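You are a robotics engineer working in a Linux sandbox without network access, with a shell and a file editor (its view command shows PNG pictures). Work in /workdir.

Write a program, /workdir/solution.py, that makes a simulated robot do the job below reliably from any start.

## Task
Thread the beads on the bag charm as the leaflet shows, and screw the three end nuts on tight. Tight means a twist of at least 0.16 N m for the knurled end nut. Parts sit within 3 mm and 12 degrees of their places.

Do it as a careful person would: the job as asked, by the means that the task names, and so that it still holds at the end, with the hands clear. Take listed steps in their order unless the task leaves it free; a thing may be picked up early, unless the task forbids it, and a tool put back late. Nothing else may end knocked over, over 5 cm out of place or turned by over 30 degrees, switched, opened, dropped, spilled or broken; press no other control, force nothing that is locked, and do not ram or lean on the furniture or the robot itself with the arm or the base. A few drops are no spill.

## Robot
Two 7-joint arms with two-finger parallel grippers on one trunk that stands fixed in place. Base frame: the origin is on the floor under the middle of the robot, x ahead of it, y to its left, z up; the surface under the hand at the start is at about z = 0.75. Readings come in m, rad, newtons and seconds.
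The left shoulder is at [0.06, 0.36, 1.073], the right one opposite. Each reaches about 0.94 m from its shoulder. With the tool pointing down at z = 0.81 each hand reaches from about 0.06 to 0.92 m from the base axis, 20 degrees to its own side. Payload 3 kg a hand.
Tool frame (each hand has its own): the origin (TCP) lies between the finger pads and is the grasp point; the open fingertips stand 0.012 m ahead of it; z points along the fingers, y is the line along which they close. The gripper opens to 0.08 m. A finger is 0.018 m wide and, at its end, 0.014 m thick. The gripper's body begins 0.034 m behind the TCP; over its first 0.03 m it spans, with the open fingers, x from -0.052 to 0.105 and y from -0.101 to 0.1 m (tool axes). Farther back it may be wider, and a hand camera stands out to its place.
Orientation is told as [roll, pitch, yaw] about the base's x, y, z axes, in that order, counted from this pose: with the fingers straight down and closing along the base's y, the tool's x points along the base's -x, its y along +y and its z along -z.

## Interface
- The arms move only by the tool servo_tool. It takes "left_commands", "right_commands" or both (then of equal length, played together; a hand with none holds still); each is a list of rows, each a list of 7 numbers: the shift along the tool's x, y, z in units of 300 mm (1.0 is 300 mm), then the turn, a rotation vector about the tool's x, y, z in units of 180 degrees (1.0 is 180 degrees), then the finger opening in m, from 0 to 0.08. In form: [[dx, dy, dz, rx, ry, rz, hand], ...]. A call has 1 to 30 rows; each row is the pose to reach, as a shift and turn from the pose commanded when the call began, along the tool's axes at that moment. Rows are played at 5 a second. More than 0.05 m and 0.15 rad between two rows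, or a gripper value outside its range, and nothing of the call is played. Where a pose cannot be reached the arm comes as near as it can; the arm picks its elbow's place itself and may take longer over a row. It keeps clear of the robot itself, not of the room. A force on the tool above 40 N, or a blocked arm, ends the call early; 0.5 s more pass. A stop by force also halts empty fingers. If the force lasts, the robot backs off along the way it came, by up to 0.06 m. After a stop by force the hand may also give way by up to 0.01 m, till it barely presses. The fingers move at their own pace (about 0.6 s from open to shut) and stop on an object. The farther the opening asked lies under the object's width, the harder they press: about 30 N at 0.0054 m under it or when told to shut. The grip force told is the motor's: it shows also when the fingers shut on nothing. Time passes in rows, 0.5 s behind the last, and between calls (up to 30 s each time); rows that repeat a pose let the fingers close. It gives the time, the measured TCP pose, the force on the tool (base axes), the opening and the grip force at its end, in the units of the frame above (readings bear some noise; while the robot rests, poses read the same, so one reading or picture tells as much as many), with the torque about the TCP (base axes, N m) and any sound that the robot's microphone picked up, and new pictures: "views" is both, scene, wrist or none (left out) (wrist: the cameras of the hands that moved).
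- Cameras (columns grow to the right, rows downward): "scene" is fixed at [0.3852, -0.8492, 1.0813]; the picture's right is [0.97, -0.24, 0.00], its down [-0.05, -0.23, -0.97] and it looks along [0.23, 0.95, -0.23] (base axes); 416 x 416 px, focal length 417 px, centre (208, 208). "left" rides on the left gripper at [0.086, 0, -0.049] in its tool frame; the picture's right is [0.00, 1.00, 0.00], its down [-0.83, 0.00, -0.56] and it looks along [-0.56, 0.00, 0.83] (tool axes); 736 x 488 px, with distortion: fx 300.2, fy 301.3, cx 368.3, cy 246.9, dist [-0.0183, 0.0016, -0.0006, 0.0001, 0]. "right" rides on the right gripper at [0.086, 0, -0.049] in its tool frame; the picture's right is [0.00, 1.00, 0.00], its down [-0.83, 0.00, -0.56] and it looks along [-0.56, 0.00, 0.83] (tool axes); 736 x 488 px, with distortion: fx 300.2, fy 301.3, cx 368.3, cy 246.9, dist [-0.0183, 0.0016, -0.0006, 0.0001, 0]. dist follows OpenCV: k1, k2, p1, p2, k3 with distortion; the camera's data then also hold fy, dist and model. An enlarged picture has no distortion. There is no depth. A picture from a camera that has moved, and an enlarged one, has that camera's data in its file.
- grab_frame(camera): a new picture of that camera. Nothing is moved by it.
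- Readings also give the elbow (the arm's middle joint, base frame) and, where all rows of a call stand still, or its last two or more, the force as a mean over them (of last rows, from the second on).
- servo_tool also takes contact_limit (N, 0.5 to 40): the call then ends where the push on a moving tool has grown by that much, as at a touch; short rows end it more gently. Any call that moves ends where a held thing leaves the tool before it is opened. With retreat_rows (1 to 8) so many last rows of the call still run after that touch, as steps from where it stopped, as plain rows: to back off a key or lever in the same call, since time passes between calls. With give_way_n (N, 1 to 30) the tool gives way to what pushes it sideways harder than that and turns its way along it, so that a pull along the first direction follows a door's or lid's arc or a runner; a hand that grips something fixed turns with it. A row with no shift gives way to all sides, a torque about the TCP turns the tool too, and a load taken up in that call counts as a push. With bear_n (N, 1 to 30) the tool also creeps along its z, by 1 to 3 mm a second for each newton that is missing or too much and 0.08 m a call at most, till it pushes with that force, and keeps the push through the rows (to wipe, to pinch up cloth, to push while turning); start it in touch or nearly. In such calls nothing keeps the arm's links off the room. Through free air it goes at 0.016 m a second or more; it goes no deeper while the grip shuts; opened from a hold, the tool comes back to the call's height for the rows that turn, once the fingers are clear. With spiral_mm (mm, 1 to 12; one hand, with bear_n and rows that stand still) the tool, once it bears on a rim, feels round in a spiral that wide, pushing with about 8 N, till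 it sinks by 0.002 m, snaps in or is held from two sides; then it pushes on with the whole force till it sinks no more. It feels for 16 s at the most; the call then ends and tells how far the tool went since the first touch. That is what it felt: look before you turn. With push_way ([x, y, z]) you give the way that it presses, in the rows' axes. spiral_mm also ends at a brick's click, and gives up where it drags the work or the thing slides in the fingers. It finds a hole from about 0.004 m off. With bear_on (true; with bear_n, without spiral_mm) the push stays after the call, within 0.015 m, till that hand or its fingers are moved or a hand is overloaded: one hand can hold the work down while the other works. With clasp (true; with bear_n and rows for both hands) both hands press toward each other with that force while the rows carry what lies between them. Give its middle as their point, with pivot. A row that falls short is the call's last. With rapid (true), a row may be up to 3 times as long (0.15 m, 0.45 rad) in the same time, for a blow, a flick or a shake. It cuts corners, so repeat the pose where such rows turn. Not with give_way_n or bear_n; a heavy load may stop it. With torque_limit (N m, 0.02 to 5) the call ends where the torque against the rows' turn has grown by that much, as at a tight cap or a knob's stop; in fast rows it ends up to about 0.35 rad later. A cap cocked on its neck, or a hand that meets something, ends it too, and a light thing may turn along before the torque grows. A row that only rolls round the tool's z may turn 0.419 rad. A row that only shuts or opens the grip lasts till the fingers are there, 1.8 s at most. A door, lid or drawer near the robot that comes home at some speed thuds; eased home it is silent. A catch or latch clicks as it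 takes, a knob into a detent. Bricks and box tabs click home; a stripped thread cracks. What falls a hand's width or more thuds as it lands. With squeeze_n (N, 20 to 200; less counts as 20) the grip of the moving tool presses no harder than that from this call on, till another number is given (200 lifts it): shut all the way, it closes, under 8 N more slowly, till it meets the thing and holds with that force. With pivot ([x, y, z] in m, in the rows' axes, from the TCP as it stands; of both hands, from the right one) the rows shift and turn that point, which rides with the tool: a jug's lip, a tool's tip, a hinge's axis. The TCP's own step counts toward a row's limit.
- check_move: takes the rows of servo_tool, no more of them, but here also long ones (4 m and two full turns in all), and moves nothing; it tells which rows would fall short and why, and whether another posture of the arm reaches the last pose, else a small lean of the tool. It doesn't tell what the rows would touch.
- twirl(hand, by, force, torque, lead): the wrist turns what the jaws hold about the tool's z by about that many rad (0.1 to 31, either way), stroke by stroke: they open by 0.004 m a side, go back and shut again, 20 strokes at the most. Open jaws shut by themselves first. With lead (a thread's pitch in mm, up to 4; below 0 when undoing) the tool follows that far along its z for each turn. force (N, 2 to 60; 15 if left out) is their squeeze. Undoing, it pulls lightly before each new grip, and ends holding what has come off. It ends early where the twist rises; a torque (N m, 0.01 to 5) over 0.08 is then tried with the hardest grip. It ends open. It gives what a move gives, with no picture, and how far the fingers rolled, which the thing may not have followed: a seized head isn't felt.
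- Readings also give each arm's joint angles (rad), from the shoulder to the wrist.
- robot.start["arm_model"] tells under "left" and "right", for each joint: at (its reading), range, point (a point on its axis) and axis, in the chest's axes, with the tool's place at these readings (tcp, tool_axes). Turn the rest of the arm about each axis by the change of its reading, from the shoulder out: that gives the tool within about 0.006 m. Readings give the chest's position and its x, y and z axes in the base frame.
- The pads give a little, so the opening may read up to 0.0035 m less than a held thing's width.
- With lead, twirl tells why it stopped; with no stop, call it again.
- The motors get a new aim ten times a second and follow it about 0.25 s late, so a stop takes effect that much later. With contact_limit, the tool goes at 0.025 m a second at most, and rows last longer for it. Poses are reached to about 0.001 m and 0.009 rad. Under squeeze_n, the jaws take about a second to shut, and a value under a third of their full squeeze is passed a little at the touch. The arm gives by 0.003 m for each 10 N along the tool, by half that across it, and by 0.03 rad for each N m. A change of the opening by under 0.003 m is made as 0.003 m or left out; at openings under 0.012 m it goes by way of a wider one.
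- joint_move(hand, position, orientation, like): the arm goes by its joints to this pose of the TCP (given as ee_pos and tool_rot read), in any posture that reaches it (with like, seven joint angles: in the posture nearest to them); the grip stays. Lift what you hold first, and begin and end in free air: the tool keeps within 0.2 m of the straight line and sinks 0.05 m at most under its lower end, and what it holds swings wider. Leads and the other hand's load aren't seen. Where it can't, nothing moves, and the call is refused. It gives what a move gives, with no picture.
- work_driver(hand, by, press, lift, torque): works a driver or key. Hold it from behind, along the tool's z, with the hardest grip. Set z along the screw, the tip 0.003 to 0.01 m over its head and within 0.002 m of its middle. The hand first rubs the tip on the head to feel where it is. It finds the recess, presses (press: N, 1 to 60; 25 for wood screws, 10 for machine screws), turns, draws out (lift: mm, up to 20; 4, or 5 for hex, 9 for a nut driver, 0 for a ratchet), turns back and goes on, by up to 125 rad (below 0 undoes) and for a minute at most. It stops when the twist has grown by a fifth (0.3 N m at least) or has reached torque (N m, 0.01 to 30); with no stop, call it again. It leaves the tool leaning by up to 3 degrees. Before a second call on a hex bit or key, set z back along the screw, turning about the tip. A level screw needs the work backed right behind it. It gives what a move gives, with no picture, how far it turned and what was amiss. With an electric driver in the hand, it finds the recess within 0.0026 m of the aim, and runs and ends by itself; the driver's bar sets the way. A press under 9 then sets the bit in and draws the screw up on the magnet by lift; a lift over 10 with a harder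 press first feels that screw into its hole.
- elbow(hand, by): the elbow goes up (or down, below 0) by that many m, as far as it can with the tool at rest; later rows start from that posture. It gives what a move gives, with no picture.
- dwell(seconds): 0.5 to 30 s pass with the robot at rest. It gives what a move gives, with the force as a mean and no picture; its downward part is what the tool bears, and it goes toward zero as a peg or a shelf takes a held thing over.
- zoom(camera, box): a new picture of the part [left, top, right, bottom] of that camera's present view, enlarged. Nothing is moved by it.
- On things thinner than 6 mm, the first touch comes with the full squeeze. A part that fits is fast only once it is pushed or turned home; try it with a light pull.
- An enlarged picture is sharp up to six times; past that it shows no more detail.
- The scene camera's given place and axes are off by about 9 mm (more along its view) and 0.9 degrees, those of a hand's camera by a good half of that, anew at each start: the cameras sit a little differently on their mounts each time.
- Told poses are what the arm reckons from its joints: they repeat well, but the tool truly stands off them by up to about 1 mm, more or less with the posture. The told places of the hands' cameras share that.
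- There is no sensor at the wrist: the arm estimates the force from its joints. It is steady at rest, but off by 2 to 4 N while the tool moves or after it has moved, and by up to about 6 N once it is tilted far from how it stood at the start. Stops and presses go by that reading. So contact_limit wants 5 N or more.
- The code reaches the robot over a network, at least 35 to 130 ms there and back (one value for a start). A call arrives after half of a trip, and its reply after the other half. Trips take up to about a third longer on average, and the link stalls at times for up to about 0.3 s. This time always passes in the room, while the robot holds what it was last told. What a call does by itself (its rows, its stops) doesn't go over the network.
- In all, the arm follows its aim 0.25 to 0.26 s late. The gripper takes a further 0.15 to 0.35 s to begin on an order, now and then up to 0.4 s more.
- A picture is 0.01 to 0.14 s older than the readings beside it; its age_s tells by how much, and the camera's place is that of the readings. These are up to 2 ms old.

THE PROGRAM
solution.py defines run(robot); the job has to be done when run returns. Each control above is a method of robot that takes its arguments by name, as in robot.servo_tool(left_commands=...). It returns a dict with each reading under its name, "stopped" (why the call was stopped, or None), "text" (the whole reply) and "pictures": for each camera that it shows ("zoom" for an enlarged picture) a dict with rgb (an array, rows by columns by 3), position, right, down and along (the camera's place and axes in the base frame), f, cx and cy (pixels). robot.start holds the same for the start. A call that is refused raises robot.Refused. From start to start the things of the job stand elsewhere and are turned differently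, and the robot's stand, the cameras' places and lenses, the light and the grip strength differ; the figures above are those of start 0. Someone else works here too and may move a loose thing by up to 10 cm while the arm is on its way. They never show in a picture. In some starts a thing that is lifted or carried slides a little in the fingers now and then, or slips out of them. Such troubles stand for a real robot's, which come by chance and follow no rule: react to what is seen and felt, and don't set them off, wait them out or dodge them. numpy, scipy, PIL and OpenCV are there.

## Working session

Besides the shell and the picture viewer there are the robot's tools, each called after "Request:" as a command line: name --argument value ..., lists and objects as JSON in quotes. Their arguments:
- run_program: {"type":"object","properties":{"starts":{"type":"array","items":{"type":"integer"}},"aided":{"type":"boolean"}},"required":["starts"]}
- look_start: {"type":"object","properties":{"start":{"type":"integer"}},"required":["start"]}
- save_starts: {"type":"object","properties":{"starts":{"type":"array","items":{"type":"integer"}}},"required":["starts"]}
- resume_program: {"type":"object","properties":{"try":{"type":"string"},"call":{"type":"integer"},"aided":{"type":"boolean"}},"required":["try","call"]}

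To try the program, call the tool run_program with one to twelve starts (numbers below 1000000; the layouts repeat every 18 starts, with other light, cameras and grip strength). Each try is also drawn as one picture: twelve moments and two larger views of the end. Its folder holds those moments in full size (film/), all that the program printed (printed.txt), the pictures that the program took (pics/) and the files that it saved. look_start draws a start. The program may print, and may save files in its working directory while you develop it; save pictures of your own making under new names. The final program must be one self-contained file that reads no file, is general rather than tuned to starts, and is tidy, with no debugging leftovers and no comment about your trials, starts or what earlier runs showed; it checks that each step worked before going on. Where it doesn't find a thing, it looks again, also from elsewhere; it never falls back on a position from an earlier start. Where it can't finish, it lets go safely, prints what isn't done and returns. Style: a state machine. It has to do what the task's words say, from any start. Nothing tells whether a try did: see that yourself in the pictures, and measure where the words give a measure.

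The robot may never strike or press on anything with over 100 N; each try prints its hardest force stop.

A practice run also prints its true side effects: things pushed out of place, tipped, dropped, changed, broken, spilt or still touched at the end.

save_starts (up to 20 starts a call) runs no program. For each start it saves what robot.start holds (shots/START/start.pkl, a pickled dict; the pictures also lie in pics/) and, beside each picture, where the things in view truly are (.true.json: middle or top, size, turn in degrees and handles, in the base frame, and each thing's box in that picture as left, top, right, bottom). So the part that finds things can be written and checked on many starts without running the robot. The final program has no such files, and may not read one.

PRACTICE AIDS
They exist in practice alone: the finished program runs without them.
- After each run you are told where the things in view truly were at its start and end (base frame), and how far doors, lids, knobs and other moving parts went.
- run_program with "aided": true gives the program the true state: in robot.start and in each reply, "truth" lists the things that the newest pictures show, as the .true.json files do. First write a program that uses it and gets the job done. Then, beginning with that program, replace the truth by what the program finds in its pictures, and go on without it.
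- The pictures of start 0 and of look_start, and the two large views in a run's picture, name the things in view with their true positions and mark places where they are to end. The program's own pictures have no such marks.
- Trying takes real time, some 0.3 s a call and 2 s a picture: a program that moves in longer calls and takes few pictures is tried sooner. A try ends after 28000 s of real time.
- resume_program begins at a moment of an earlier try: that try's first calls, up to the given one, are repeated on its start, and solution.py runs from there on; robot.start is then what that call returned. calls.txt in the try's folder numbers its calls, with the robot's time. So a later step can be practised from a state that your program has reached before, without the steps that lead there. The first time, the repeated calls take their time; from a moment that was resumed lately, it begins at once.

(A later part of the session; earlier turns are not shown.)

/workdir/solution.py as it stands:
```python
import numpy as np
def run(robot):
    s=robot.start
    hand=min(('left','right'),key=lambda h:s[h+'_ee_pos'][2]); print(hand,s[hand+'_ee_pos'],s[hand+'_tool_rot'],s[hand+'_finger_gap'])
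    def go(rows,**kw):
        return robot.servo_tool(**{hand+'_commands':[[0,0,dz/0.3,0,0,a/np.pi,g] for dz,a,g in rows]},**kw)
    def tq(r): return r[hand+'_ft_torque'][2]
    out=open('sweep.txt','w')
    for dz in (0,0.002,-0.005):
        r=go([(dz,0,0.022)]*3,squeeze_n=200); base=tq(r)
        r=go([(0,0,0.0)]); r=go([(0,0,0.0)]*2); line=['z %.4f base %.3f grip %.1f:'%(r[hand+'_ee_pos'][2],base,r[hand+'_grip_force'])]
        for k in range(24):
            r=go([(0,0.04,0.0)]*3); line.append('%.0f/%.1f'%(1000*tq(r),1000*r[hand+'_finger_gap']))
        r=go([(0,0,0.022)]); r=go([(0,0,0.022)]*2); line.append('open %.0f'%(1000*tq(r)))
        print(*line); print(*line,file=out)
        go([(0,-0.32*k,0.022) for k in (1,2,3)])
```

Request:
resume_program --try "026_start115" --call 639

```text
start 115: the program ran to its end; ended at 1729 s after 90 calls; force stops 0; side effects: none; picture: runs/027_start115/film.png
truly, at the start (base frame, m): barrel bead middle [0.741, 0.251, 0.767], turned 121.0 degrees; barrel bead middle [0.854, 0.002, 0.768], turned 94.0 degrees; barrel bead middle [0.606, 0.331, 0.757], turned -89.0 degrees; barrel bead middle [0.761, -0.112, 0.768], turned 133.0 degrees; barrel bead middle [0.751, 0.347, 0.767], turned -24.0 degrees; barrel bead middle [0.837, -0.037, 0.769], turned 80.0 degrees; barrel bead middle [0.703, 0.448, 0.757], turned 171.0 degrees; barrel bead middle [0.864, -0.085, 0.767], turned -81.0 degrees; barrel bead middle [0.889, 0.358, 0.756], turned -91.0 degrees; barrel bead middle [0.622, -0.053, 0.769], turned 81.0 degrees; knurled end nut middle [0.656, 0.271, 0.769], turned 38.0 degrees; knurled end nut middle [0.645, 0.145, 0.769], turned 123.0 degrees; knurled end nut middle [0.663, 0.078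, 0.769], turned -136.0 degrees; charm bar middle [0.76, 0.15, 0.817], turned -90.0 degrees; charm work board middle [0.75, 0.15, 0.779], turned -90.0 degrees
truly, at the end (base frame, m): barrel bead middle [0.76, 0.149, 0.827], turned 6.0 degrees; barrel bead middle [0.76, 0.15, 0.816], turned 68.0 degrees; barrel bead middle [0.759, 0.115, 0.84], turned -150.0 degrees; barrel bead middle [0.759, 0.115, 0.827], turned 150.0 degrees; barrel bead middle [0.76, 0.185, 0.815], turned -71.0 degrees; barrel bead middle [0.759, 0.15, 0.84], turned 70.0 degrees; barrel bead middle [0.76, 0.186, 0.84], turned 1.0 degrees; barrel bead middle [0.759, 0.116, 0.815], turned -79.0 degrees; barrel bead middle [0.76, 0.185, 0.827], turned -177.0 degrees; barrel bead middle [0.759, 0.15, 0.855], turned 130.0 degrees; knurled end nut middle [0.76, 0.185, 0.854], turned 29.0 degrees; knurled end nut middle [0.76, 0.15, 0.869], turned 85.0 degrees; knurled end nut middle [0.76, 0.115, 0.854], turned -168.0 degrees; charm bar middle [0.76, 0.15, 0.817], turned -90.0 degrees; charm work board middle [0.75, 0.15, 0.779], turned -90.0 degrees; bag charm leaflet middle [1.016, 0.06, 0.883], turned -92.0 degrees
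left [0.7591, 0.1498, 0.878] [0.004, -0.004, -2.161] 0.0232
z 0.8780 base 0.080 grip 20.7: 160/14.3 140/14.3 110/14.3 200/14.3 170/14.3 10/14.3 70/14.3 100/13.9 10/13.9 50/13.9 -30/13.9 0/13.6 30/13.6 110/13.6 130/13.6 230/13.6 170/13.6 200/13.9 150/13.9 140/13.9 190/13.9 200/14.3 200/14.3 200/14.3 open 150
z 0.8765 base 0.050 grip 20.6: 40/13.9 70/14.3 20/14.3 90/14.3 40/14.3 60/14.3 -10/14.3 -20/14.3 -40/13.9 -110/13.9 -100/13.9 -110/13.9 -60/13.6 -20/13.6 50/13.6 100/13.6 140/13.6 200/13.6 260/13.9 310/13.9 200/13.9 250/13.9 280/14.3 220/14.3 open 140
z 0.8812 base -0.050 grip 21.4: 10/13.6 10/13.6 160/13.9 170/13.9 210/13.9 180/13.9 140/13.9 50/13.9 60/13.9 -10/13.9 -10/13.6 20/13.6 30/13.6 50/13.3 0/13.3 80/13.3 100/13.3 130/13.3 50/13.3 90/13.3 40/13.6 110/13.6 110/13.6 100/13.9 open 20
```

```bash
cd /workdir; cat > dev/e_base.py <<'EOF'
import numpy as np
class E:
    def __init__(s,robot):
        s.r=robot; st=robot.start
        s.hand=min(('left','right'),key=lambda h:st[h+'_ee_pos'][2]); s.at=np.array(st[s.hand+'_ee_pos']); s.last=st; s.out=open('exp.txt','w')
    def go(s,rows,**kw):
        s.last=s.r.servo_tool(**{s.hand+'_commands':[[0,0,dz/0.3,0,0,a/np.pi,g] for dz,a,g in rows]},**kw); return s.last
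    def angle(s):
        t=[t for t in s.r.grab_frame(camera='scene').get('truth',[])+s.r.grab_frame(camera=s.hand).get('truth',[]) if 'nut' in t['name']]
        t=min(t,key=lambda t:np.linalg.norm(np.array(t['centre'][:2])-s.at[:2]))
        return [v for k,v in t.items() if 'turn' in k or 'yaw' in k][0], t['centre'][2]
    def say(s,*a):
        print(*a,s.angle(),'z %.4f gap %.4f grip %.1f t %.0f'%(s.last[s.hand+'_ee_pos'][2],s.last[s.hand+'_finger_gap'],s.last[s.hand+'_grip_force'],s.last['time_s']),s.last.get('stopped') or '',file=s.out,flush=True)
    def back(s,by):
        s.go([(0,0,0.022)],squeeze_n=200); n=int(np.ceil(by/0.4)); s.go([(0,-by*(k+1)/n,0.022) for k in range(n)])
    def roll(s,by,step,squeeze=200):
        s.go([(0,0,0.0)],squeeze_n=squeeze); n=int(round(by/step)); s.go([(0,step*(k+1),0.0) for k in range(n)])
    def height(s,z):
        s.go([(s.last[s.hand+'_ee_pos'][2]-z,0,0.022)]*3)
EOF
cat dev/e_base.py - > solution.py <<'EOF'
def run(robot):
    e=E(robot); e.say('start')
    for k in range(2):
        e.back(1.2); e.roll(1.2,0.4,25); e.say('fast 25')
    for k in range(3):
        e.back(1.2); e.roll(1.2,0.4); e.say('fast full')
    for k in range(3):
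        e.back(1.2); e.roll(1.2,0.1); e.say('0.1 full')
    for k in range(3):
        e.back(1.2); e.roll(1.2,0.04); e.say('0.04 full')
    for z in (0.876,0.874,0.872,0.881,0.883):
        for k in range(2):
            e.back(1.2); e.height(z); e.roll(1.2,0.04); e.say('0.04 full')
    e.back(0.4)
    print(open('exp.txt').read())
EOF
```

```text
(no output)
```

Request:
resume_program --try "026_start115" --call 639 --aided true

```text
start 115: the program ran to its end; ended at 1822 s after 140 calls; force stops 0; side effects: none; picture: runs/028_start115/film.png
truly, at the start (base frame, m): barrel bead middle [0.741, 0.251, 0.767], turned 121.0 degrees; barrel bead middle [0.854, 0.002, 0.768], turned 94.0 degrees; barrel bead middle [0.606, 0.331, 0.757], turned -89.0 degrees; barrel bead middle [0.761, -0.112, 0.768], turned 133.0 degrees; barrel bead middle [0.751, 0.347, 0.767], turned -24.0 degrees; barrel bead middle [0.837, -0.037, 0.769], turned 80.0 degrees; barrel bead middle [0.703, 0.448, 0.757], turned 171.0 degrees; barrel bead middle [0.864, -0.085, 0.767], turned -81.0 degrees; barrel bead middle [0.889, 0.358, 0.756], turned -91.0 degrees; barrel bead middle [0.622, -0.053, 0.769], turned 81.0 degrees; knurled end nut middle [0.656, 0.271, 0.769], turned 38.0 degrees; knurled end nut middle [0.645, 0.145, 0.769], turned 123.0 degrees; knurled end nut middle [0.663, 0.078, 0.769], turned -136.0 degrees; charm bar middle [0.76, 0.15, 0.817], turned -90.0 degrees; charm work board middle [0.75, 0.15, 0.779], turned -90.0 degrees
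truly, at the end (base frame, m): barrel bead middle [0.759, 0.15, 0.827], turned -109.0 degrees; barrel bead middle [0.76, 0.149, 0.816], turned -15.0 degrees; barrel bead middle [0.759, 0.115, 0.84], turned -150.0 degrees; barrel bead middle [0.759, 0.115, 0.827], turned 150.0 degrees; barrel bead middle [0.76, 0.184, 0.815], turned -71.0 degrees; barrel bead middle [0.759, 0.15, 0.84], turned -66.0 degrees; barrel bead middle [0.76, 0.185, 0.84], turned 1.0 degrees; barrel bead middle [0.759, 0.115, 0.815], turned -79.0 degrees; barrel bead middle [0.76, 0.185, 0.827], turned -177.0 degrees; barrel bead middle [0.759, 0.15, 0.855], turned -7.0 degrees; knurled end nut middle [0.76, 0.185, 0.854], turned 29.0 degrees; knurled end nut middle [0.76, 0.15, 0.869], turned -93.0 degrees; knurled end nut middle [0.76, 0.115, 0.854], turned -168.0 degrees; charm bar middle [0.76, 0.15, 0.817], turned -90.0 degrees; charm work board middle [0.75, 0.15, 0.779], turned -90.0 degrees; bag charm leaflet middle [1.016, 0.06, 0.883], turned -92.0 degrees
start (92.0, 0.869) z 0.8780 gap 0.0232 grip 0.0 t 1621 
fast 25 (92.0, 0.869) z 0.8781 gap 0.0139 grip 20.8 t 1626 
fast 25 (92.0, 0.869) z 0.8781 gap 0.0143 grip 21.3 t 1631 
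fast full (91.0, 0.869) z 0.8782 gap 0.0143 grip 21.1 t 1636 
fast full (91.0, 0.869) z 0.8782 gap 0.0143 grip 20.8 t 1642 
fast full (91.0, 0.869) z 0.8783 gap 0.0139 grip 21.7 t 1647 
0.1 full (90.0, 0.869) z 0.8784 gap 0.0139 grip 21.4 t 1654 
0.1 full (90.0, 0.869) z 0.8781 gap 0.0139 grip 21.2 t 1661 
0.1 full (89.0, 0.869) z 0.8790 gap 0.0139 grip 20.7 t 1668 
0.04 full (88.0, 0.869) z 0.8784 gap 0.0139 grip 21.1 t 1678 
0.04 full (87.0, 0.869) z 0.8782 gap 0.0139 grip 21.2 t 1689 
0.04 full (86.0, 0.869) z 0.8781 gap 0.0139 grip 21.4 t 1699 
0.04 full (85.0, 0.869) z 0.8762 gap 0.0139 grip 21.2 t 1711 
0.04 full (84.0, 0.869) z 0.8770 gap 0.0136 grip 21.1 t 1722 
0.04 full (44.0, 0.869) z 0.8735 gap 0.0152 grip 20.8 t 1734 
0.04 full (-9.0, 0.869) z 0.8745 gap 0.0136 grip 20.9 t 1746 
0.04 full (-50.0, 0.869) z 0.8723 gap 0.0152 grip 20.8 t 1758 
0.04 full (-93.0, 0.869) z 0.8716 gap 0.0152 grip 21.4 t 1770 
0.04 full (-93.0, 0.869) z 0.8812 gap 0.0136 grip 20.7 t 1782 
0.04 full (-93.0, 0.869) z 0.8812 gap 0.0136 grip 20.9 t 1795 
0.04 full (-93.0, 0.869) z 0.8831 gap 0.0136 grip 21.1 t 1807 
0.04 full (-93.0, 0.869) z 0.8834 gap 0.0136 grip 21.0 t 1819
```

```bash
cd /workdir; sed -n 528,564p runs/026_start115/calls.txt | tr '\n' ';' | sed 's/servo_tool/s/g'; python3 - <<'EOF'
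s=open('/workdir/dev/e_base.py').read()
s+='''
    def stack(s):
        ts=s.r.grab_frame(camera=s.hand).get('truth',[])
        ts=[t for t in ts if ('nut' in t['name'] or 'bead' in t['name']) and np.linalg.norm(np.array(t['centre'][:2])-s.at[:2])<0.01]
        return [int([v for k,v in t.items() if 'turn' in k or 'yaw' in k][0]) for t in sorted(ts,key=lambda t:-t['centre'][2])], max(t['centre'][2] for t in ts)
    def adv(s,tag=''):
        a,z=s.stack(); p=getattr(s,'prev',a); s.prev=a
        d=[(q-x+60)%360-60 for q,x in zip(p,a)]
        print(tag,d,'nut z',z,'tcp %.4f gap %.4f t %.0f'%(s.last[s.hand+'_ee_pos'][2],s.last[s.hand+'_finger_gap'],s.last['time_s']),s.last.get('stopped') or '',[l for l in s.last['text'].split('\\n') if 'sound' in l or 'rolled' in l],file=s.out,flush=True)
    def stroke(s,gap=0.019,S=1.66,squeeze=25):
        rows=[(0,0,gap)]+[(0,-S*(k+1)/4,gap) for k in range(4)]+[(0,-S,gap)]+[(0,S*k/4-S,0.0) for k in range(5)]
        s.go(rows,squeeze_n=squeeze)
'''
open('/workdir/dev/e_base.py','w').write(s)
EOF
```

```text
528 1149.9 s s;529 1152.5 s s;530 1152.6 s zoom;531 1154.3 s s;532 1154.4 s zoom;533 1154.8 s zoom;534 1156.4 s s;535 1158.9 s s;536 1162.3 s s;537 1166.1 s s;538 1170.1 s s;539 1174.0 s s;540 1177.8 s s;541 1181.9 s s;542 1186.1 s s;543 1190.1 s s;544 1194.0 s s;545 1197.6 s s;546 1201.8 s s;547 1205.8 s s;548 1209.9 s s;549 1213.7 s s;550 1217.7 s s;551 1221.7 s s;552 1225.5 s s;553 1229.5 s s;554 1234.0 s s;555 1238.0 s s;556 1242.5 s s;557 1246.7 s s;558 1250.7 s s;559 1254.8 s s;560 1256.4 s s;561 1260.2 s s;562 1268.6 s twirl;563 1272.6 s s;564 1276.4 s s;
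```

```bash
cd /workdir && ls && ls dev && ls runs | tail -20 && cat dev/e_base.py
```

```text
dev
pics
runs
shots
solution.py
start0
base.py
core.py
e_base.py
hook.py
m1.py
mk.sh
mont.py
res.py
sol.py
sol_016.py
sol_022.py
src
t_board.py
t_cal.py
t_cal2.py
t_chk.py
t_end.py
t_fail.py
t_hand.py
t_leaf.py
t_leaf2.py
t_nut.py
t_one.py
t_onpin.py
t_part.py
t_plan.py
t_plate.py
t_plate2.py
t_setb.py
t_surv.py
t_surv2.py
t_tip.py
t_under.py
t_wn.py
t_wn2.py
t_wn3.py
t_wn4.py
t_wn5.py
t_wn6.py
t_wn7.py
tab.py
tab2.py
util.py
v1.png
v2.png
x_check.py
x_drop.py
x_short.py
x_show.py
x_steps.py
x_stroke.py
x_tw.py
025_start106
025_start107
025_start108
025_start109
025_start110
025_start111
026_start10807
026_start112
026_start113
026_start114
026_start115
026_start116
026_start117
026_start12608
026_start14409
026_start5404
026_start7205
026_start9006
027_start115
028_start115
import numpy as np
class E:
    def __init__(s,robot):
        s.r=robot; st=robot.start
        s.hand=min(('left','right'),key=lambda h:st[h+'_ee_pos'][2]); s.at=np.array(st[s.hand+'_ee_pos']); s.last=st; s.out=open('exp.txt','w')
    def go(s,rows,**kw):
        s.last=s.r.servo_tool(**{s.hand+'_commands':[[0,0,dz/0.3,0,0,a/np.pi,g] for dz,a,g in rows]},**kw); return s.last
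    def angle(s):
        t=[t for t in s.r.grab_frame(camera='scene').get('truth',[])+s.r.grab_frame(camera=s.hand).get('truth',[]) if 'nut' in t['name']]
        t=min(t,key=lambda t:np.linalg.norm(np.array(t['centre'][:2])-s.at[:2]))
        return [v for k,v in t.items() if 'turn' in k or 'yaw' in k][0], t['centre'][2]
    def say(s,*a):
        print(*a,s.angle(),'z %.4f gap %.4f grip %.1f t %.0f'%(s.last[s.hand+'_ee_pos'][2],s.last[s.hand+'_finger_gap'],s.last[s.hand+'_grip_force'],s.last['time_s']),s.last.get('stopped') or '',file=s.out,flush=True)
    def back(s,by):
        s.go([(0,0,0.022)],squeeze_n=200); n=int(np.ceil(by/0.4)); s.go([(0,-by*(k+1)/n,0.022) for k in range(n)])
    def roll(s,by,step,squeeze=200):
        s.go([(0,0,0.0)],squeeze_n=squeeze); n=int(round(by/step)); s.go([(0,step*(k+1),0.0) for k in range(n)])
    def height(s,z):
        s.go([(s.last[s.hand+'_ee_pos'][2]-z,0,0.022)]*3)

    def stack(s):
        ts=s.r.grab_frame(camera=s.hand).get('truth',[])
        ts=[t for t in ts if ('nut' in t['name'] or 'bead' in t['name']) and np.linalg.norm(np.array(t['centre'][:2])-s.at[:2])<0.01]
        return [int([v for k,v in t.items() if 'turn' in k or 'yaw' in k][0]) for t in sorted(ts,key=lambda t:-t['centre'][2])], max(t['centre'][2] for t in ts)
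    def adv(s,tag=''):
        a,z=s.stack(); p=getattr(s,'prev',a); s.prev=a
        d=[(q-x+60)%360-60 for q,x in zip(p,a)]
        print(tag,d,'nut z',z,'tcp %.4f gap %.4f t %.0f'%(s.last[s.hand+'_ee_pos'][2],s.last[s.hand+'_finger_gap'],s.last['time_s']),s.last.get('stopped') or '',[l for l in s.last['text'].split('\n') if 'sound' in l or 'rolled' in l],file=s.out,flush=True)
    def stroke(s,gap=0.019,S=1.66,squeeze=25):
        rows=[(0,0,gap)]+[(0,-S*(k+1)/4,gap) for k in range(4)]+[(0,-S,gap)]+[(0,S*k/4-S,0.0) for k in range(5)]
        s.go(rows,squeeze_n=squeeze)
```

```bash
cd /workdir && sed -n 1,480p dev/sol.py
```

```text
"""Thread the beads on the bag charm as its leaflet shows and screw the three end nuts on tight.

Job is the state machine. Board, leaflet, parts and pin tips are found with the hand cameras, by
fitting their known outlines to the edges in enlarged pictures. Lengths are in metres and angles in
radians unless a unit is named.
"""
import itertools
from collections import namedtuple

import cv2
import numpy as np
from scipy.optimize import minimize
from scipy.spatial.transform import Rotation

MM, DEG = 1e-3, np.pi / 180
UP = np.array([0.0, 0.0, 1.0])
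LEVEL = np.array([1.0, 1.0, 0.0])

# The leaflet's steps in their order. The pins are -1 (right), 0 (middle) and 1 (left).
Step = namedtuple('Step', 'pin kind')
STEPS = [Step(-1, 'gold'), Step(1, 'gold'), Step(0, 'teal'),
         Step(-1, 'teal'), Step(1, 'teal'), Step(0, 'gold'),
         Step(-1, 'white'), Step(1, 'white'), Step(0, 'red'),
         Step(0, 'white'),
         Step(-1, 'nut'), Step(1, 'nut'), Step(0, 'nut')]
PIN_NAMES = {-1: 'right', 0: 'middle', 1: 'left'}

# The work place.
TABLE_TOP, BOARD_TOP, PLATE_TOP, BAR_TOP = 0.750, 0.762, 0.766, 0.810
BOARD_HALF, PLATE_HALF = np.array([0.13, 0.28]), np.array([0.03, 0.075])
LEAFLET_HALF_WIDTH, LEAFLET_HEIGHT = 0.209, 0.29
PIN_SET_BACK, PIN_SPACING = 10 * MM, 35 * MM
PIN_TOPS = {-1: 0.854, 0: 0.869, 1: 0.854}

# The nuts.
THREAD_LENGTH, THREAD_PITCH = 3.8 * MM, 0.6 * MM
# Torques (N m) to tighten with, one after the other: weak fingers slip before the first ones are reached.
TORQUES = (0.2, 0.185, 0.17, 0.17, 0.165, 0.165, 0.16, 0.16, 0.16, 0.16, 0.16, 0.16)

# The hands.
PAD_HALF, FINGERTIP = 8.7 * MM, 12 * MM
FINGER_PLAY = 7 * MM
SQUEEZE, FULL_SQUEEZE = 25, 200
MOST_REACH = 0.718
LOW_LEANS = (-45 * DEG, 30 * DEG)
STROKE, NUT_GAP = 1.66, 19 * MM
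FEELING_SHIFTS = np.array([0, 1.5, -1.5, 3, -3]) * MM


class Setback(Exception):
    """A step did not work out."""


# ---------------------------------------------------------------- geometry

def unit(vectors):
    return vectors / (np.linalg.norm(vectors, axis=-1, keepdims=True) + 1e-12)


def turn(rotation_vector):
    return Rotation.from_rotvec(rotation_vector).as_matrix()


def rotation_vector(matrix):
    return Rotation.from_matrix(matrix).as_rotvec()


def heading(angle):
    return np.array([np.cos(angle), np.sin(angle), 0.0])


def wrapped(angle):
    return (angle + np.pi) % (2 * np.pi) - np.pi


def grid(*ranges):
    return np.stack(np.meshgrid(*ranges, indexing='ij'), axis=-1).reshape(-1, len(ranges)).astype(float)


def span(reach, step):
    count = int(round(reach / step))
    return step * np.arange(-count, count + 1)


def across(axis):
    """Two directions at right angles to the axis and to each other."""
    first = unit(np.cross(axis, [1.0, 0, 0] if abs(axis[0]) < 0.8 else [0, 1.0, 0]))
    return first, np.cross(axis, first)


def circle(axis, count):
    angle = 2 * np.pi * np.arange(count)[:, None] / count
    first, second = across(axis)
    return np.cos(angle) * first + np.sin(angle) * second


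def segments(ends, count):
    """Evenly spread points on straight lines, with the lines' directions."""
    ends = np.asarray(ends, float)
    way = ends[:, None, 1] - ends[:, None, 0]
    points = ends[:, None, 0] + ((np.arange(count) + 0.5) / count)[:, None] * way
    return points.reshape(-1, 3), np.broadcast_to(unit(way), points.shape).reshape(-1, 3)


def climb(score, start, steps, rounds=200):
    """The nearby peak of a score, and its height."""
    start, steps = np.asarray(start, float), np.asarray(steps, float)
    simplex = np.vstack([np.zeros(len(start)), np.eye(len(start))])
    best = minimize(lambda x: -score(start + x * steps), simplex[0], method='Nelder-Mead',
                    options=dict(initial_simplex=simplex, maxfev=rounds, xatol=0.02, fatol=1e-4))
    return start + best.x * steps, -best.fun


class Pose(namedtuple('Pose', 'at yaw lean')):
    """A tool pose. At a positive lean the fingers point forward, away from the hand's camera."""

    @property
    def axes(self):
        forward, cos, sin = heading(self.yaw), np.cos(self.lean), np.sin(self.lean)
        sideways = np.array([-forward[1], forward[0], 0.0])
        return np.array([-cos * forward - sin * UP, sideways, sin * forward - cos * UP]).T

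    def shifted(self, by):
        return self._replace(at=self.at + by)

    def at_height(self, height):
        return self._replace(at=self.at * LEVEL + height * UP)

    def near(self, other):
        return np.linalg.norm(self.at - other.at) < 5 * MM and abs(self.yaw - other.yaw) < 0.1

    def toward(self, goal, step=45 * MM):
        """Poses along the straight way to the goal, with a soft start and end."""
        length = np.linalg.norm(goal.at - self.at) / step
        angle = np.hypot(goal.yaw - self.yaw, goal.lean - self.lean) / 0.14
        count = int(np.ceil(max(length, angle))) + 2
        pace = np.minimum(3, np.minimum(np.arange(1, count + 1), np.arange(count, 0, -1)))
        return [Pose(*(a + share * (b - a) for a, b in zip(self, goal)))
                for share in np.cumsum(pace) / pace.sum()]


class Box(namedtuple('Box', 'centre half axes rounding')):
    """An obstacle with rounded edges."""

    @property
    def top(self):
        return self.centre[2] + np.abs(self.axes[2]) @ self.half + self.rounding

    def distance(self, points):
        out = np.abs((points - self.centre) @ self.axes) - self.half
        return np.linalg.norm(np.maximum(out, 0), axis=-1) + np.minimum(out.max(axis=-1), 0) - self.rounding


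# ---------------------------------------------------------------- the parts

class Shape:
    """A turned part, in mm: the rings (radius, height) of its outline, and circles on its ends
    (radius, height, how squarely the end must face a camera to show them)."""

    def __init__(self, rings, marks=(), knurled=False):
        self.rings, self.knurled = np.array(rings) * MM, knurled
        self.marks = [(radius * MM, height * MM, facing) for radius, height, facing in marks]
        self.radius, self.half = self.rings.max(axis=0)

    def extent(self, axis, direction):
        """How far the part stands out from its centre in a direction."""
        along = axis @ direction
        return np.max(self.rings @ [np.sqrt(max(0.0, 1 - along ** 2)), along])

    def edges(self, axis, sight):
        """Points, directions and weights of the edges that show along a line of sight."""
        normals = circle(sight, 72)
        along = normals @ axis
        outward = normals - np.outer(along, axis)
        reach = np.stack([np.linalg.norm(outward, axis=1), along], axis=1) @ self.rings.T
        ring = self.rings[reach.argmax(axis=1)]
        rim = ring[:, :1] * unit(outward) + ring[:, 1:] * axis
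        rim = np.vstack([rim, rim[0]])
        steps = np.diff(rim, axis=0)
        length = np.r_[0, np.cumsum(np.linalg.norm(steps - np.outer(steps @ sight, sight), axis=1))]
        stations = np.linspace(0, length[-1], 48, endpoint=False)
        points = np.stack([np.interp(stations, length, column) for column in rim.T], axis=1)
        found = [(points, unit(np.roll(points, -1, 0) - np.roll(points, 1, 0)), np.ones(48))]
        spokes = circle(axis, 16)
        for radius, height, facing in self.marks:
            weight = np.clip((-np.sign(height) * (sight @ axis) - facing) / 0.25, 0, 1)
            if weight > 0:
                found.append((radius * spokes + height * axis, np.cross(axis, spokes), np.full(16, weight)))
        if self.knurled and abs(axis[2]) < 0.1:
            # The flutes show where they mirror the lights overhead.
            lit = np.cross(axis, unit(np.cross(UP - sight, axis)))
            flutes = self.radius * lit @ turn(np.outer(span(0.6, 0.3), axis))
            lines = segments([(flute - 5 * MM * axis, flute + 3 * MM * axis) for flute in flutes], 4)
            found.append((*lines, np.full(20, 0.7)))
        return [np.concatenate(column) for column in zip(*found)]


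def bead_shape(radius, height):
    side = [(radius, 0.2 * height), (0.87 * radius, 0.4 * height), (0.62 * radius, 0.5 * height)]
    hole = [(3.3, 0.5 * height, 0.15), (2.2, 0.5 * height - 1.1, 0.6)]
    return Shape(side + [(r, -h) for r, h in side], hole + [(r, -h, facing) for r, h, facing in hole])


SHAPES = {'gold': bead_shape(7.4, 11), 'teal': bead_shape(8.85, 12),
          'white': bead_shape(8.45, 14), 'red': bead_shape(9.45, 15),
          'nut': Shape([(6.7, -7), (7.4, -4), (7.4, 1), (6.8, 4.3), (3.8, 6.4), (0.5, 7)],
                       [(6.6, 4.3, 0.3), (3.8, 6.4, 0.5), (5.8, -7, 0.3), (3.2, -7, 0.3)], knurled=True)}
PIN_TIP = Shape([(0.55, 0), (1.71, -1.55), (1.71, -12)])


class Part(namedtuple('Part', 'kinds centre axis score')):
    """A bead or nut; kinds holds what it may be, the likeliest first. A nut's axis points to its dome."""

    @property
    def kind(self):
        return self.kinds[0]

    @property
    def shape(self):
        return SHAPES[self.kind]

    @property
    def bottom(self):
        return self.centre[2] - self.shape.extent(self.axis, -UP)

    @property
    def lying(self):
        return abs(self.axis[2]) < 0.7

    @property
    def askew(self):
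        """Of a part in a tool's frame: whether the fingers meet it other than squarely by its sides."""
        return abs(self.axis[1]) > 0.2

    def into(self, at, axes):
        """The part in a tool's frame."""
        return self._replace(centre=(self.centre - at) @ axes, axis=self.axis @ axes)

    def out_of(self, at, axes):
        """The part that a tool holds, in the base frame."""
        return self._replace(centre=at + axes @ self.centre, axis=axes @ self.axis)


# ---------------------------------------------------------------- pictures

# How edges are read: colour weights (None for any contrast of either sign), smoothing, noise floor.
Cue = namedtuple('Cue', 'weights smoothing floor')
SHARP = Cue(None, 1.3, 0.002)
STRONG = Cue(None, 1.3, 0.008)
OUTLINE = Cue(None, 3.5, 0.0015)
DARK = Cue((-1 / 3, -1 / 3, -1 / 3), 1.0, 0.02)
YELLOW = Cue((0.6, 0.4, -1.0), 1.2, 0.02)


class View:
    """An undistorted picture with the place and axes of its camera."""

    def __init__(self, picture, eye, axes):
        self.rgb = np.sqrt(picture['rgb'].astype(np.float32) / 255)
        self.focal = picture['f']
        self.middle = np.array([picture['cx'], picture['cy']]) - 0.5
        self.eye, self.axes = eye, axes
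        self.fields = {}

    def project(self, points):
        local = (points - self.eye) @ self.axes
        return self.middle + self.focal * local[..., :2] / np.maximum(local[..., 2:], MM)

    def sees(self, points, margin):
        at = self.project(points)
        return np.all((at >= margin) & (at < np.array(self.rgb.shape[1::-1]) - margin), axis=-1)

    def sight(self, point):
        return unit(point - self.eye)

    def pixels(self, length, point):
        """How large a length looks at that point."""
        return length * self.focal / max((point - self.eye) @ self.axes[:, 2], MM)

    @staticmethod
    def sample(image, at):
        flat = at.reshape(-1, 2).astype(np.float32)
        rows = np.pad(flat, ((0, -len(flat) % 1024), (0, 0))).reshape(-1, 1024, 2)
        values = cv2.remap(image, rows, None, cv2.INTER_LINEAR).reshape(len(rows) * 1024, -1)
        return values[:len(flat)].reshape(at.shape[:-1] + (-1,))

    def field(self, cue, blur):
        """The direction of the edge at each pixel, as a vector that is near zero where there is none."""
        if (cue, 0) not in self.fields:
            image = self.rgb if cue.weights is None else self.rgb @ np.float32(cue.weights)
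            image = cv2.GaussianBlur(image, (0, 0), cue.smoothing)
            gx, gy = (cv2.Sobel(image, -1, *order, scale=1 / 8) for order in ((1, 0), (0, 1)))
            if cue.weights is None:
                xx, yy, xy = ((a * b).mean(axis=2) for a, b in ((gx, gx), (gy, gy), (gx, gy)))
                made = np.dstack([xx - yy, 2 * xy]) / (xx + yy + cue.floor ** 2)[..., None]
            else:
                made = np.dstack([gx, gy]) / np.sqrt(gx ** 2 + gy ** 2 + cue.floor ** 2)[..., None]
            self.fields[cue, 0] = made
        if (cue, blur) not in self.fields:
            self.fields[cue, blur] = cv2.GaussianBlur(self.fields[cue, 0], (0, 0), blur)
        return self.fields[cue, blur]

    def support(self, cue, blur, points, tangents):
        """From -1 to 1: how well the picture shows an edge through each point along its tangent."""
        at = self.project(points)
        way = unit(self.project(points + 1e-4 * tangents) - at)
        nx, ny = -way[..., 1], way[..., 0]
        found = self.sample(self.field(cue, blur), at)
        if cue.weights is None:
            nx, ny = nx * nx - ny * ny, 2 * nx * ny
        return found[..., 0] * nx + found[..., 1] * ny


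def fit_pads(views, gaps):
    """Shift and turn at which the black finger pads appear in views that are given in the tool's frame."""
    pad = MM * np.array([[(8.55, 1, 9.8), (8.55, 8, 9.8)], [(8.55, 9.45, 9), (8.55, 9.45, -4.5)],
                         [(6, 8.2, -5.3), (-8, 8.2, -5.3)], [(-8.55, 7, -5.3), (-8.55, 1, -5.3)]])
    pads = [pad + [0, gap / 2, 0] for gap in gaps]
    edges = [segments(np.concatenate([one, one[:, ::-1] * [1, -1, 1]]), 10) for one in pads]
    shifts = grid(*[span(16 * MM, 1.6 * MM)] * 3)
    coarse = sum(view.support(DARK, 5, points + shifts[:, None], tangents).mean(axis=1)
                 for view, (points, tangents) in zip(views, edges))

    def score(x, blur):
        spin = turn(x[3:]).T
        fit = np.mean([view.support(DARK, blur, points @ spin + x[:3], tangents @ spin)
                       for view, (points, tangents) in zip(views, edges)])
        return fit - 0.001 * np.sum((x[3:] / 0.006) ** 2)

    best = np.r_[shifts[coarse.argmax()], 0, 0, 0]
    for blur, step in ((3, 1), (1.2, 0.3), (1.2, 0.1)):
        best, fit = climb(lambda x: score(x, blur), best, step * np.repeat([MM, 0.01], 3), 400)
    return best[:3], turn(best[3:]), fit


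def standing_support(views, cue, blur, corners, count, places):
    """How well the pictures show a chain of straight edges that stands at each place (x, y, yaw)."""
    points, tangents = segments(list(zip(corners, corners[1:])), count)
    scores = []
    for some in np.array_split(places, len(places) // 4000 + 1):
        spins = turn(np.outer(-some[:, 2], UP))
        placed = points @ spins + (some * LEVEL)[:, None]
        scores.append(np.mean([view.support(cue, blur, placed, tangents @ spins) for view in views], axis=(0, 2)))
    return np.concatenate(scores)


def find_board(views):
    """The place (x, y, yaw) of the dark work board with the fixture's bright plate on it, and the score."""
    signs = np.array([(-1, -1), (-1, 1), (1, 1), (1, -1), (-1, -1)])
    board = [(*corner, BOARD_TOP) for corner in signs * (BOARD_HALF - 3 * MM)]
    plate = [(x + PIN_SET_BACK, y, PLATE_TOP - MM) for x, y in signs[::-1] * PLATE_HALF]

    def support(some, blur):
        return np.mean([standing_support(views, DARK, blur, corners, 10, some) for corners in (board, plate)], axis=0)

    places = grid(0.7 + span(0.2, 0.01), span(0.3, 0.01), span(0.5, 0.05))
    best = places[support(places, 5).argmax()]
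    for blur in (5, 2.5, 1):
        best, score = climb(lambda place: support(place[None], blur)[0], best, blur * np.array([MM, MM, 0.005]))
    return best, score


def find_leaflet(views, board):
    """Place (x, y, yaw) and backward lean of the leaflet that stands behind the board, and the score."""
    def support(places, lean, blur):
        foot = np.array([0, LEAFLET_HALF_WIDTH, TABLE_TOP + 3 * MM])
        top = foot + LEAFLET_HEIGHT * np.array([np.sin(lean), 0, np.cos(lean)])
        return standing_support(views, SHARP, blur, [top, foot, foot * [1, -1, 1], top * [1, -1, 1]], 24, places)

    behind = board + 0.19 * heading(board[2])
    places = behind + grid(span(0.06, 0.006), span(0.09, 0.006), span(0.15, 0.03))
    leans = (0.42, 0.5, 0.58)
    scores = np.array([support(places, lean, 3) for lean in leans])
    which, where = np.unravel_index(scores.argmax(), scores.shape)
    best = np.r_[places[where], leans[which]]
    for blur in (3, 1.5, 0.7):
        best, score = climb(lambda x: support(x[None, :3], x[3], blur)[0], best,
                            blur * np.array([MM, MM, 0.005, 0.01]), 300)
    return best, score


def part_support(views, cue, blur, shape, centres, axis):
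    """How well the pictures show a part at each of the centres; the blur is a length."""
    middle = centres.mean(axis=0)
    scores = []
    for view in views:
        points, tangents, weights = shape.edges(axis, view.sight(middle))
        found = view.support(cue, round(view.pixels(blur, middle)), centres[:, None] + points, tangents)
        scores.append(0.3 + (found - 0.3) @ weights / 48)
    return np.mean(scores, axis=0)


def kinds_by_colour(view, centre):
    ring = circle(view.sight(centre), 16)
    spots = centre + np.concatenate([ring * radius * MM for radius in (3, 4.4, 5.8)])
    colours = view.sample(view.rgb, view.project(spots))
    vivid = colours[np.argsort(np.ptp(colours, axis=1))[len(colours) // 3:]] ** 2
    red, green, blue = np.median(vivid / (vivid.sum(axis=1, keepdims=True) + 1e-6), axis=0)
    if red > 0.5 and green < 0.27:
        return ('red',)
    if red < 0.24:
        return ('teal',)
    return ('gold',) if blue < 0.24 else ('white', 'nut')


def streakiness(view, centre):
    """Above zero where a part shows the streaks of knurled metal, below where it is smooth like a white bead."""
    spots = grid(span(9 * MM, MM / 10), span(9 * MM, MM / 10))
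    patch = view.sample(view.rgb, view.project(centre + spots @ across(view.sight(centre)))).mean(axis=1)
    fine, coarse = (cv2.GaussianBlur(patch.reshape(181, 181), (0, 0), blur).ravel() for blur in (2, 8))
    inside = np.linalg.norm(spots, axis=1) < 7 * MM
    return np.log((np.percentile(np.abs(fine - coarse)[inside], 55) + 1e-6) / (np.median(patch[inside]) + 1e-6) / 0.021)


def spot_parts(view, scene):
    """The round things of a part's size that a picture from afar shows on the board or the table."""
    cells = scene.ground(2 * MM) + 7 * MM * UP
    cells = cells[view.sees(cells, 14)]
    if not len(cells):
        return
    sight = view.sight(cells)[:, None]
    spokes = unit(np.cross(sight, circle(view.axes[:, 2], 20)))
    blur = round(view.pixels(0.7 * MM, cells.mean(axis=0)), 1)
    scores = np.max([view.support(STRONG, blur, cells[:, None] + radius * spokes, np.cross(sight, spokes)).mean(axis=1)
                     for radius in (7.2 * MM, 8.6 * MM)], axis=0)
    at = view.project(cells)
    while scores.max() > 0.4:
        best = scores.argmax()
        centre = cells[best]
        if not scene.hides(centre, view.eye, 5 * MM):
            near = centre + grid(span(3 * MM, MM / 2), span(3 * MM, MM / 2), [0])
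            kinds = sorted(kinds_by_colour(view, centre),
                           key=lambda kind: -part_support([view], SHARP, 0, SHAPES[kind], near, UP).max())
            yield Part(tuple(kinds), centre, UP, scores[best])
        scores[np.linalg.norm(at - at[best], axis=1) < view.pixels(14 * MM, centre)] = 0


def fit_part(views, kind, near):
    """The best pose for a part of this kind near a point, be it upright, lying or upside down."""
    shape = SHAPES[kind]
    standing = [UP, -UP] if kind == 'nut' else [UP]
    lying = [heading(15 * DEG * k) for k in range(12 * len(standing))]
    fits = []
    for axes in [[axis] for axis in standing] + [lying]:
        heights = np.array([TABLE_TOP, BOARD_TOP, PLATE_TOP]) + shape.extent(axes[0], -UP)
        centres = near * LEVEL + grid(span(15 * MM, 1.25 * MM), span(15 * MM, 1.25 * MM), heights)
        scores = np.array([part_support(views, OUTLINE, 0.5 * MM, shape, centres, axis) for axis in axes])
        which, where = np.unravel_index(scores.argmax(), scores.shape)

        def axis_of(x):
            return turn(x[3] * UP) @ axes[which]

        best = np.r_[centres[where], 0]
        for blur in (0.3 * MM, 0.15 * MM):
            best, score = climb(lambda x: part_support(views, OUTLINE, blur, shape, x[None, :3], axis_of(x))[0],
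                                best, blur * np.array([1.5, 1.5, 1.5, 250]), 150)
        fits.append(Part((kind,), best[:3], axis_of(best), score))
    return max(fits, key=lambda part: part.score)


def measure_part(views, guess):
    """The part that close views show near a guess."""
    def best_of(kinds):
        fits = sorted((fit_part(views, kind, guess.centre) for kind in kinds), key=lambda fit: fit.score)
        metal = np.mean([streakiness(view, fits[-1].centre) for view in views])
        return max(fits, key=lambda fit: fit.score + metal * (fit.kind == 'nut'))

    part = best_of(guess.kinds)
    kinds = kinds_by_colour(views[0], part.centre)
    return part if set(kinds) <= set(guess.kinds) and part.kind in kinds else best_of(kinds)


def find_tip(views, guess, reach):
    """The tip of a brass pin within reach of a guess whose height is about right, and the fit's score."""
    def support(tips, blur):
        scores = []
        for view in views:
            points, tangents, _ = PIN_TIP.edges(UP, view.sight(guess))
            bare = points[:, 2] > -5.5 * MM
            pixels = round(view.pixels(blur, guess))
```

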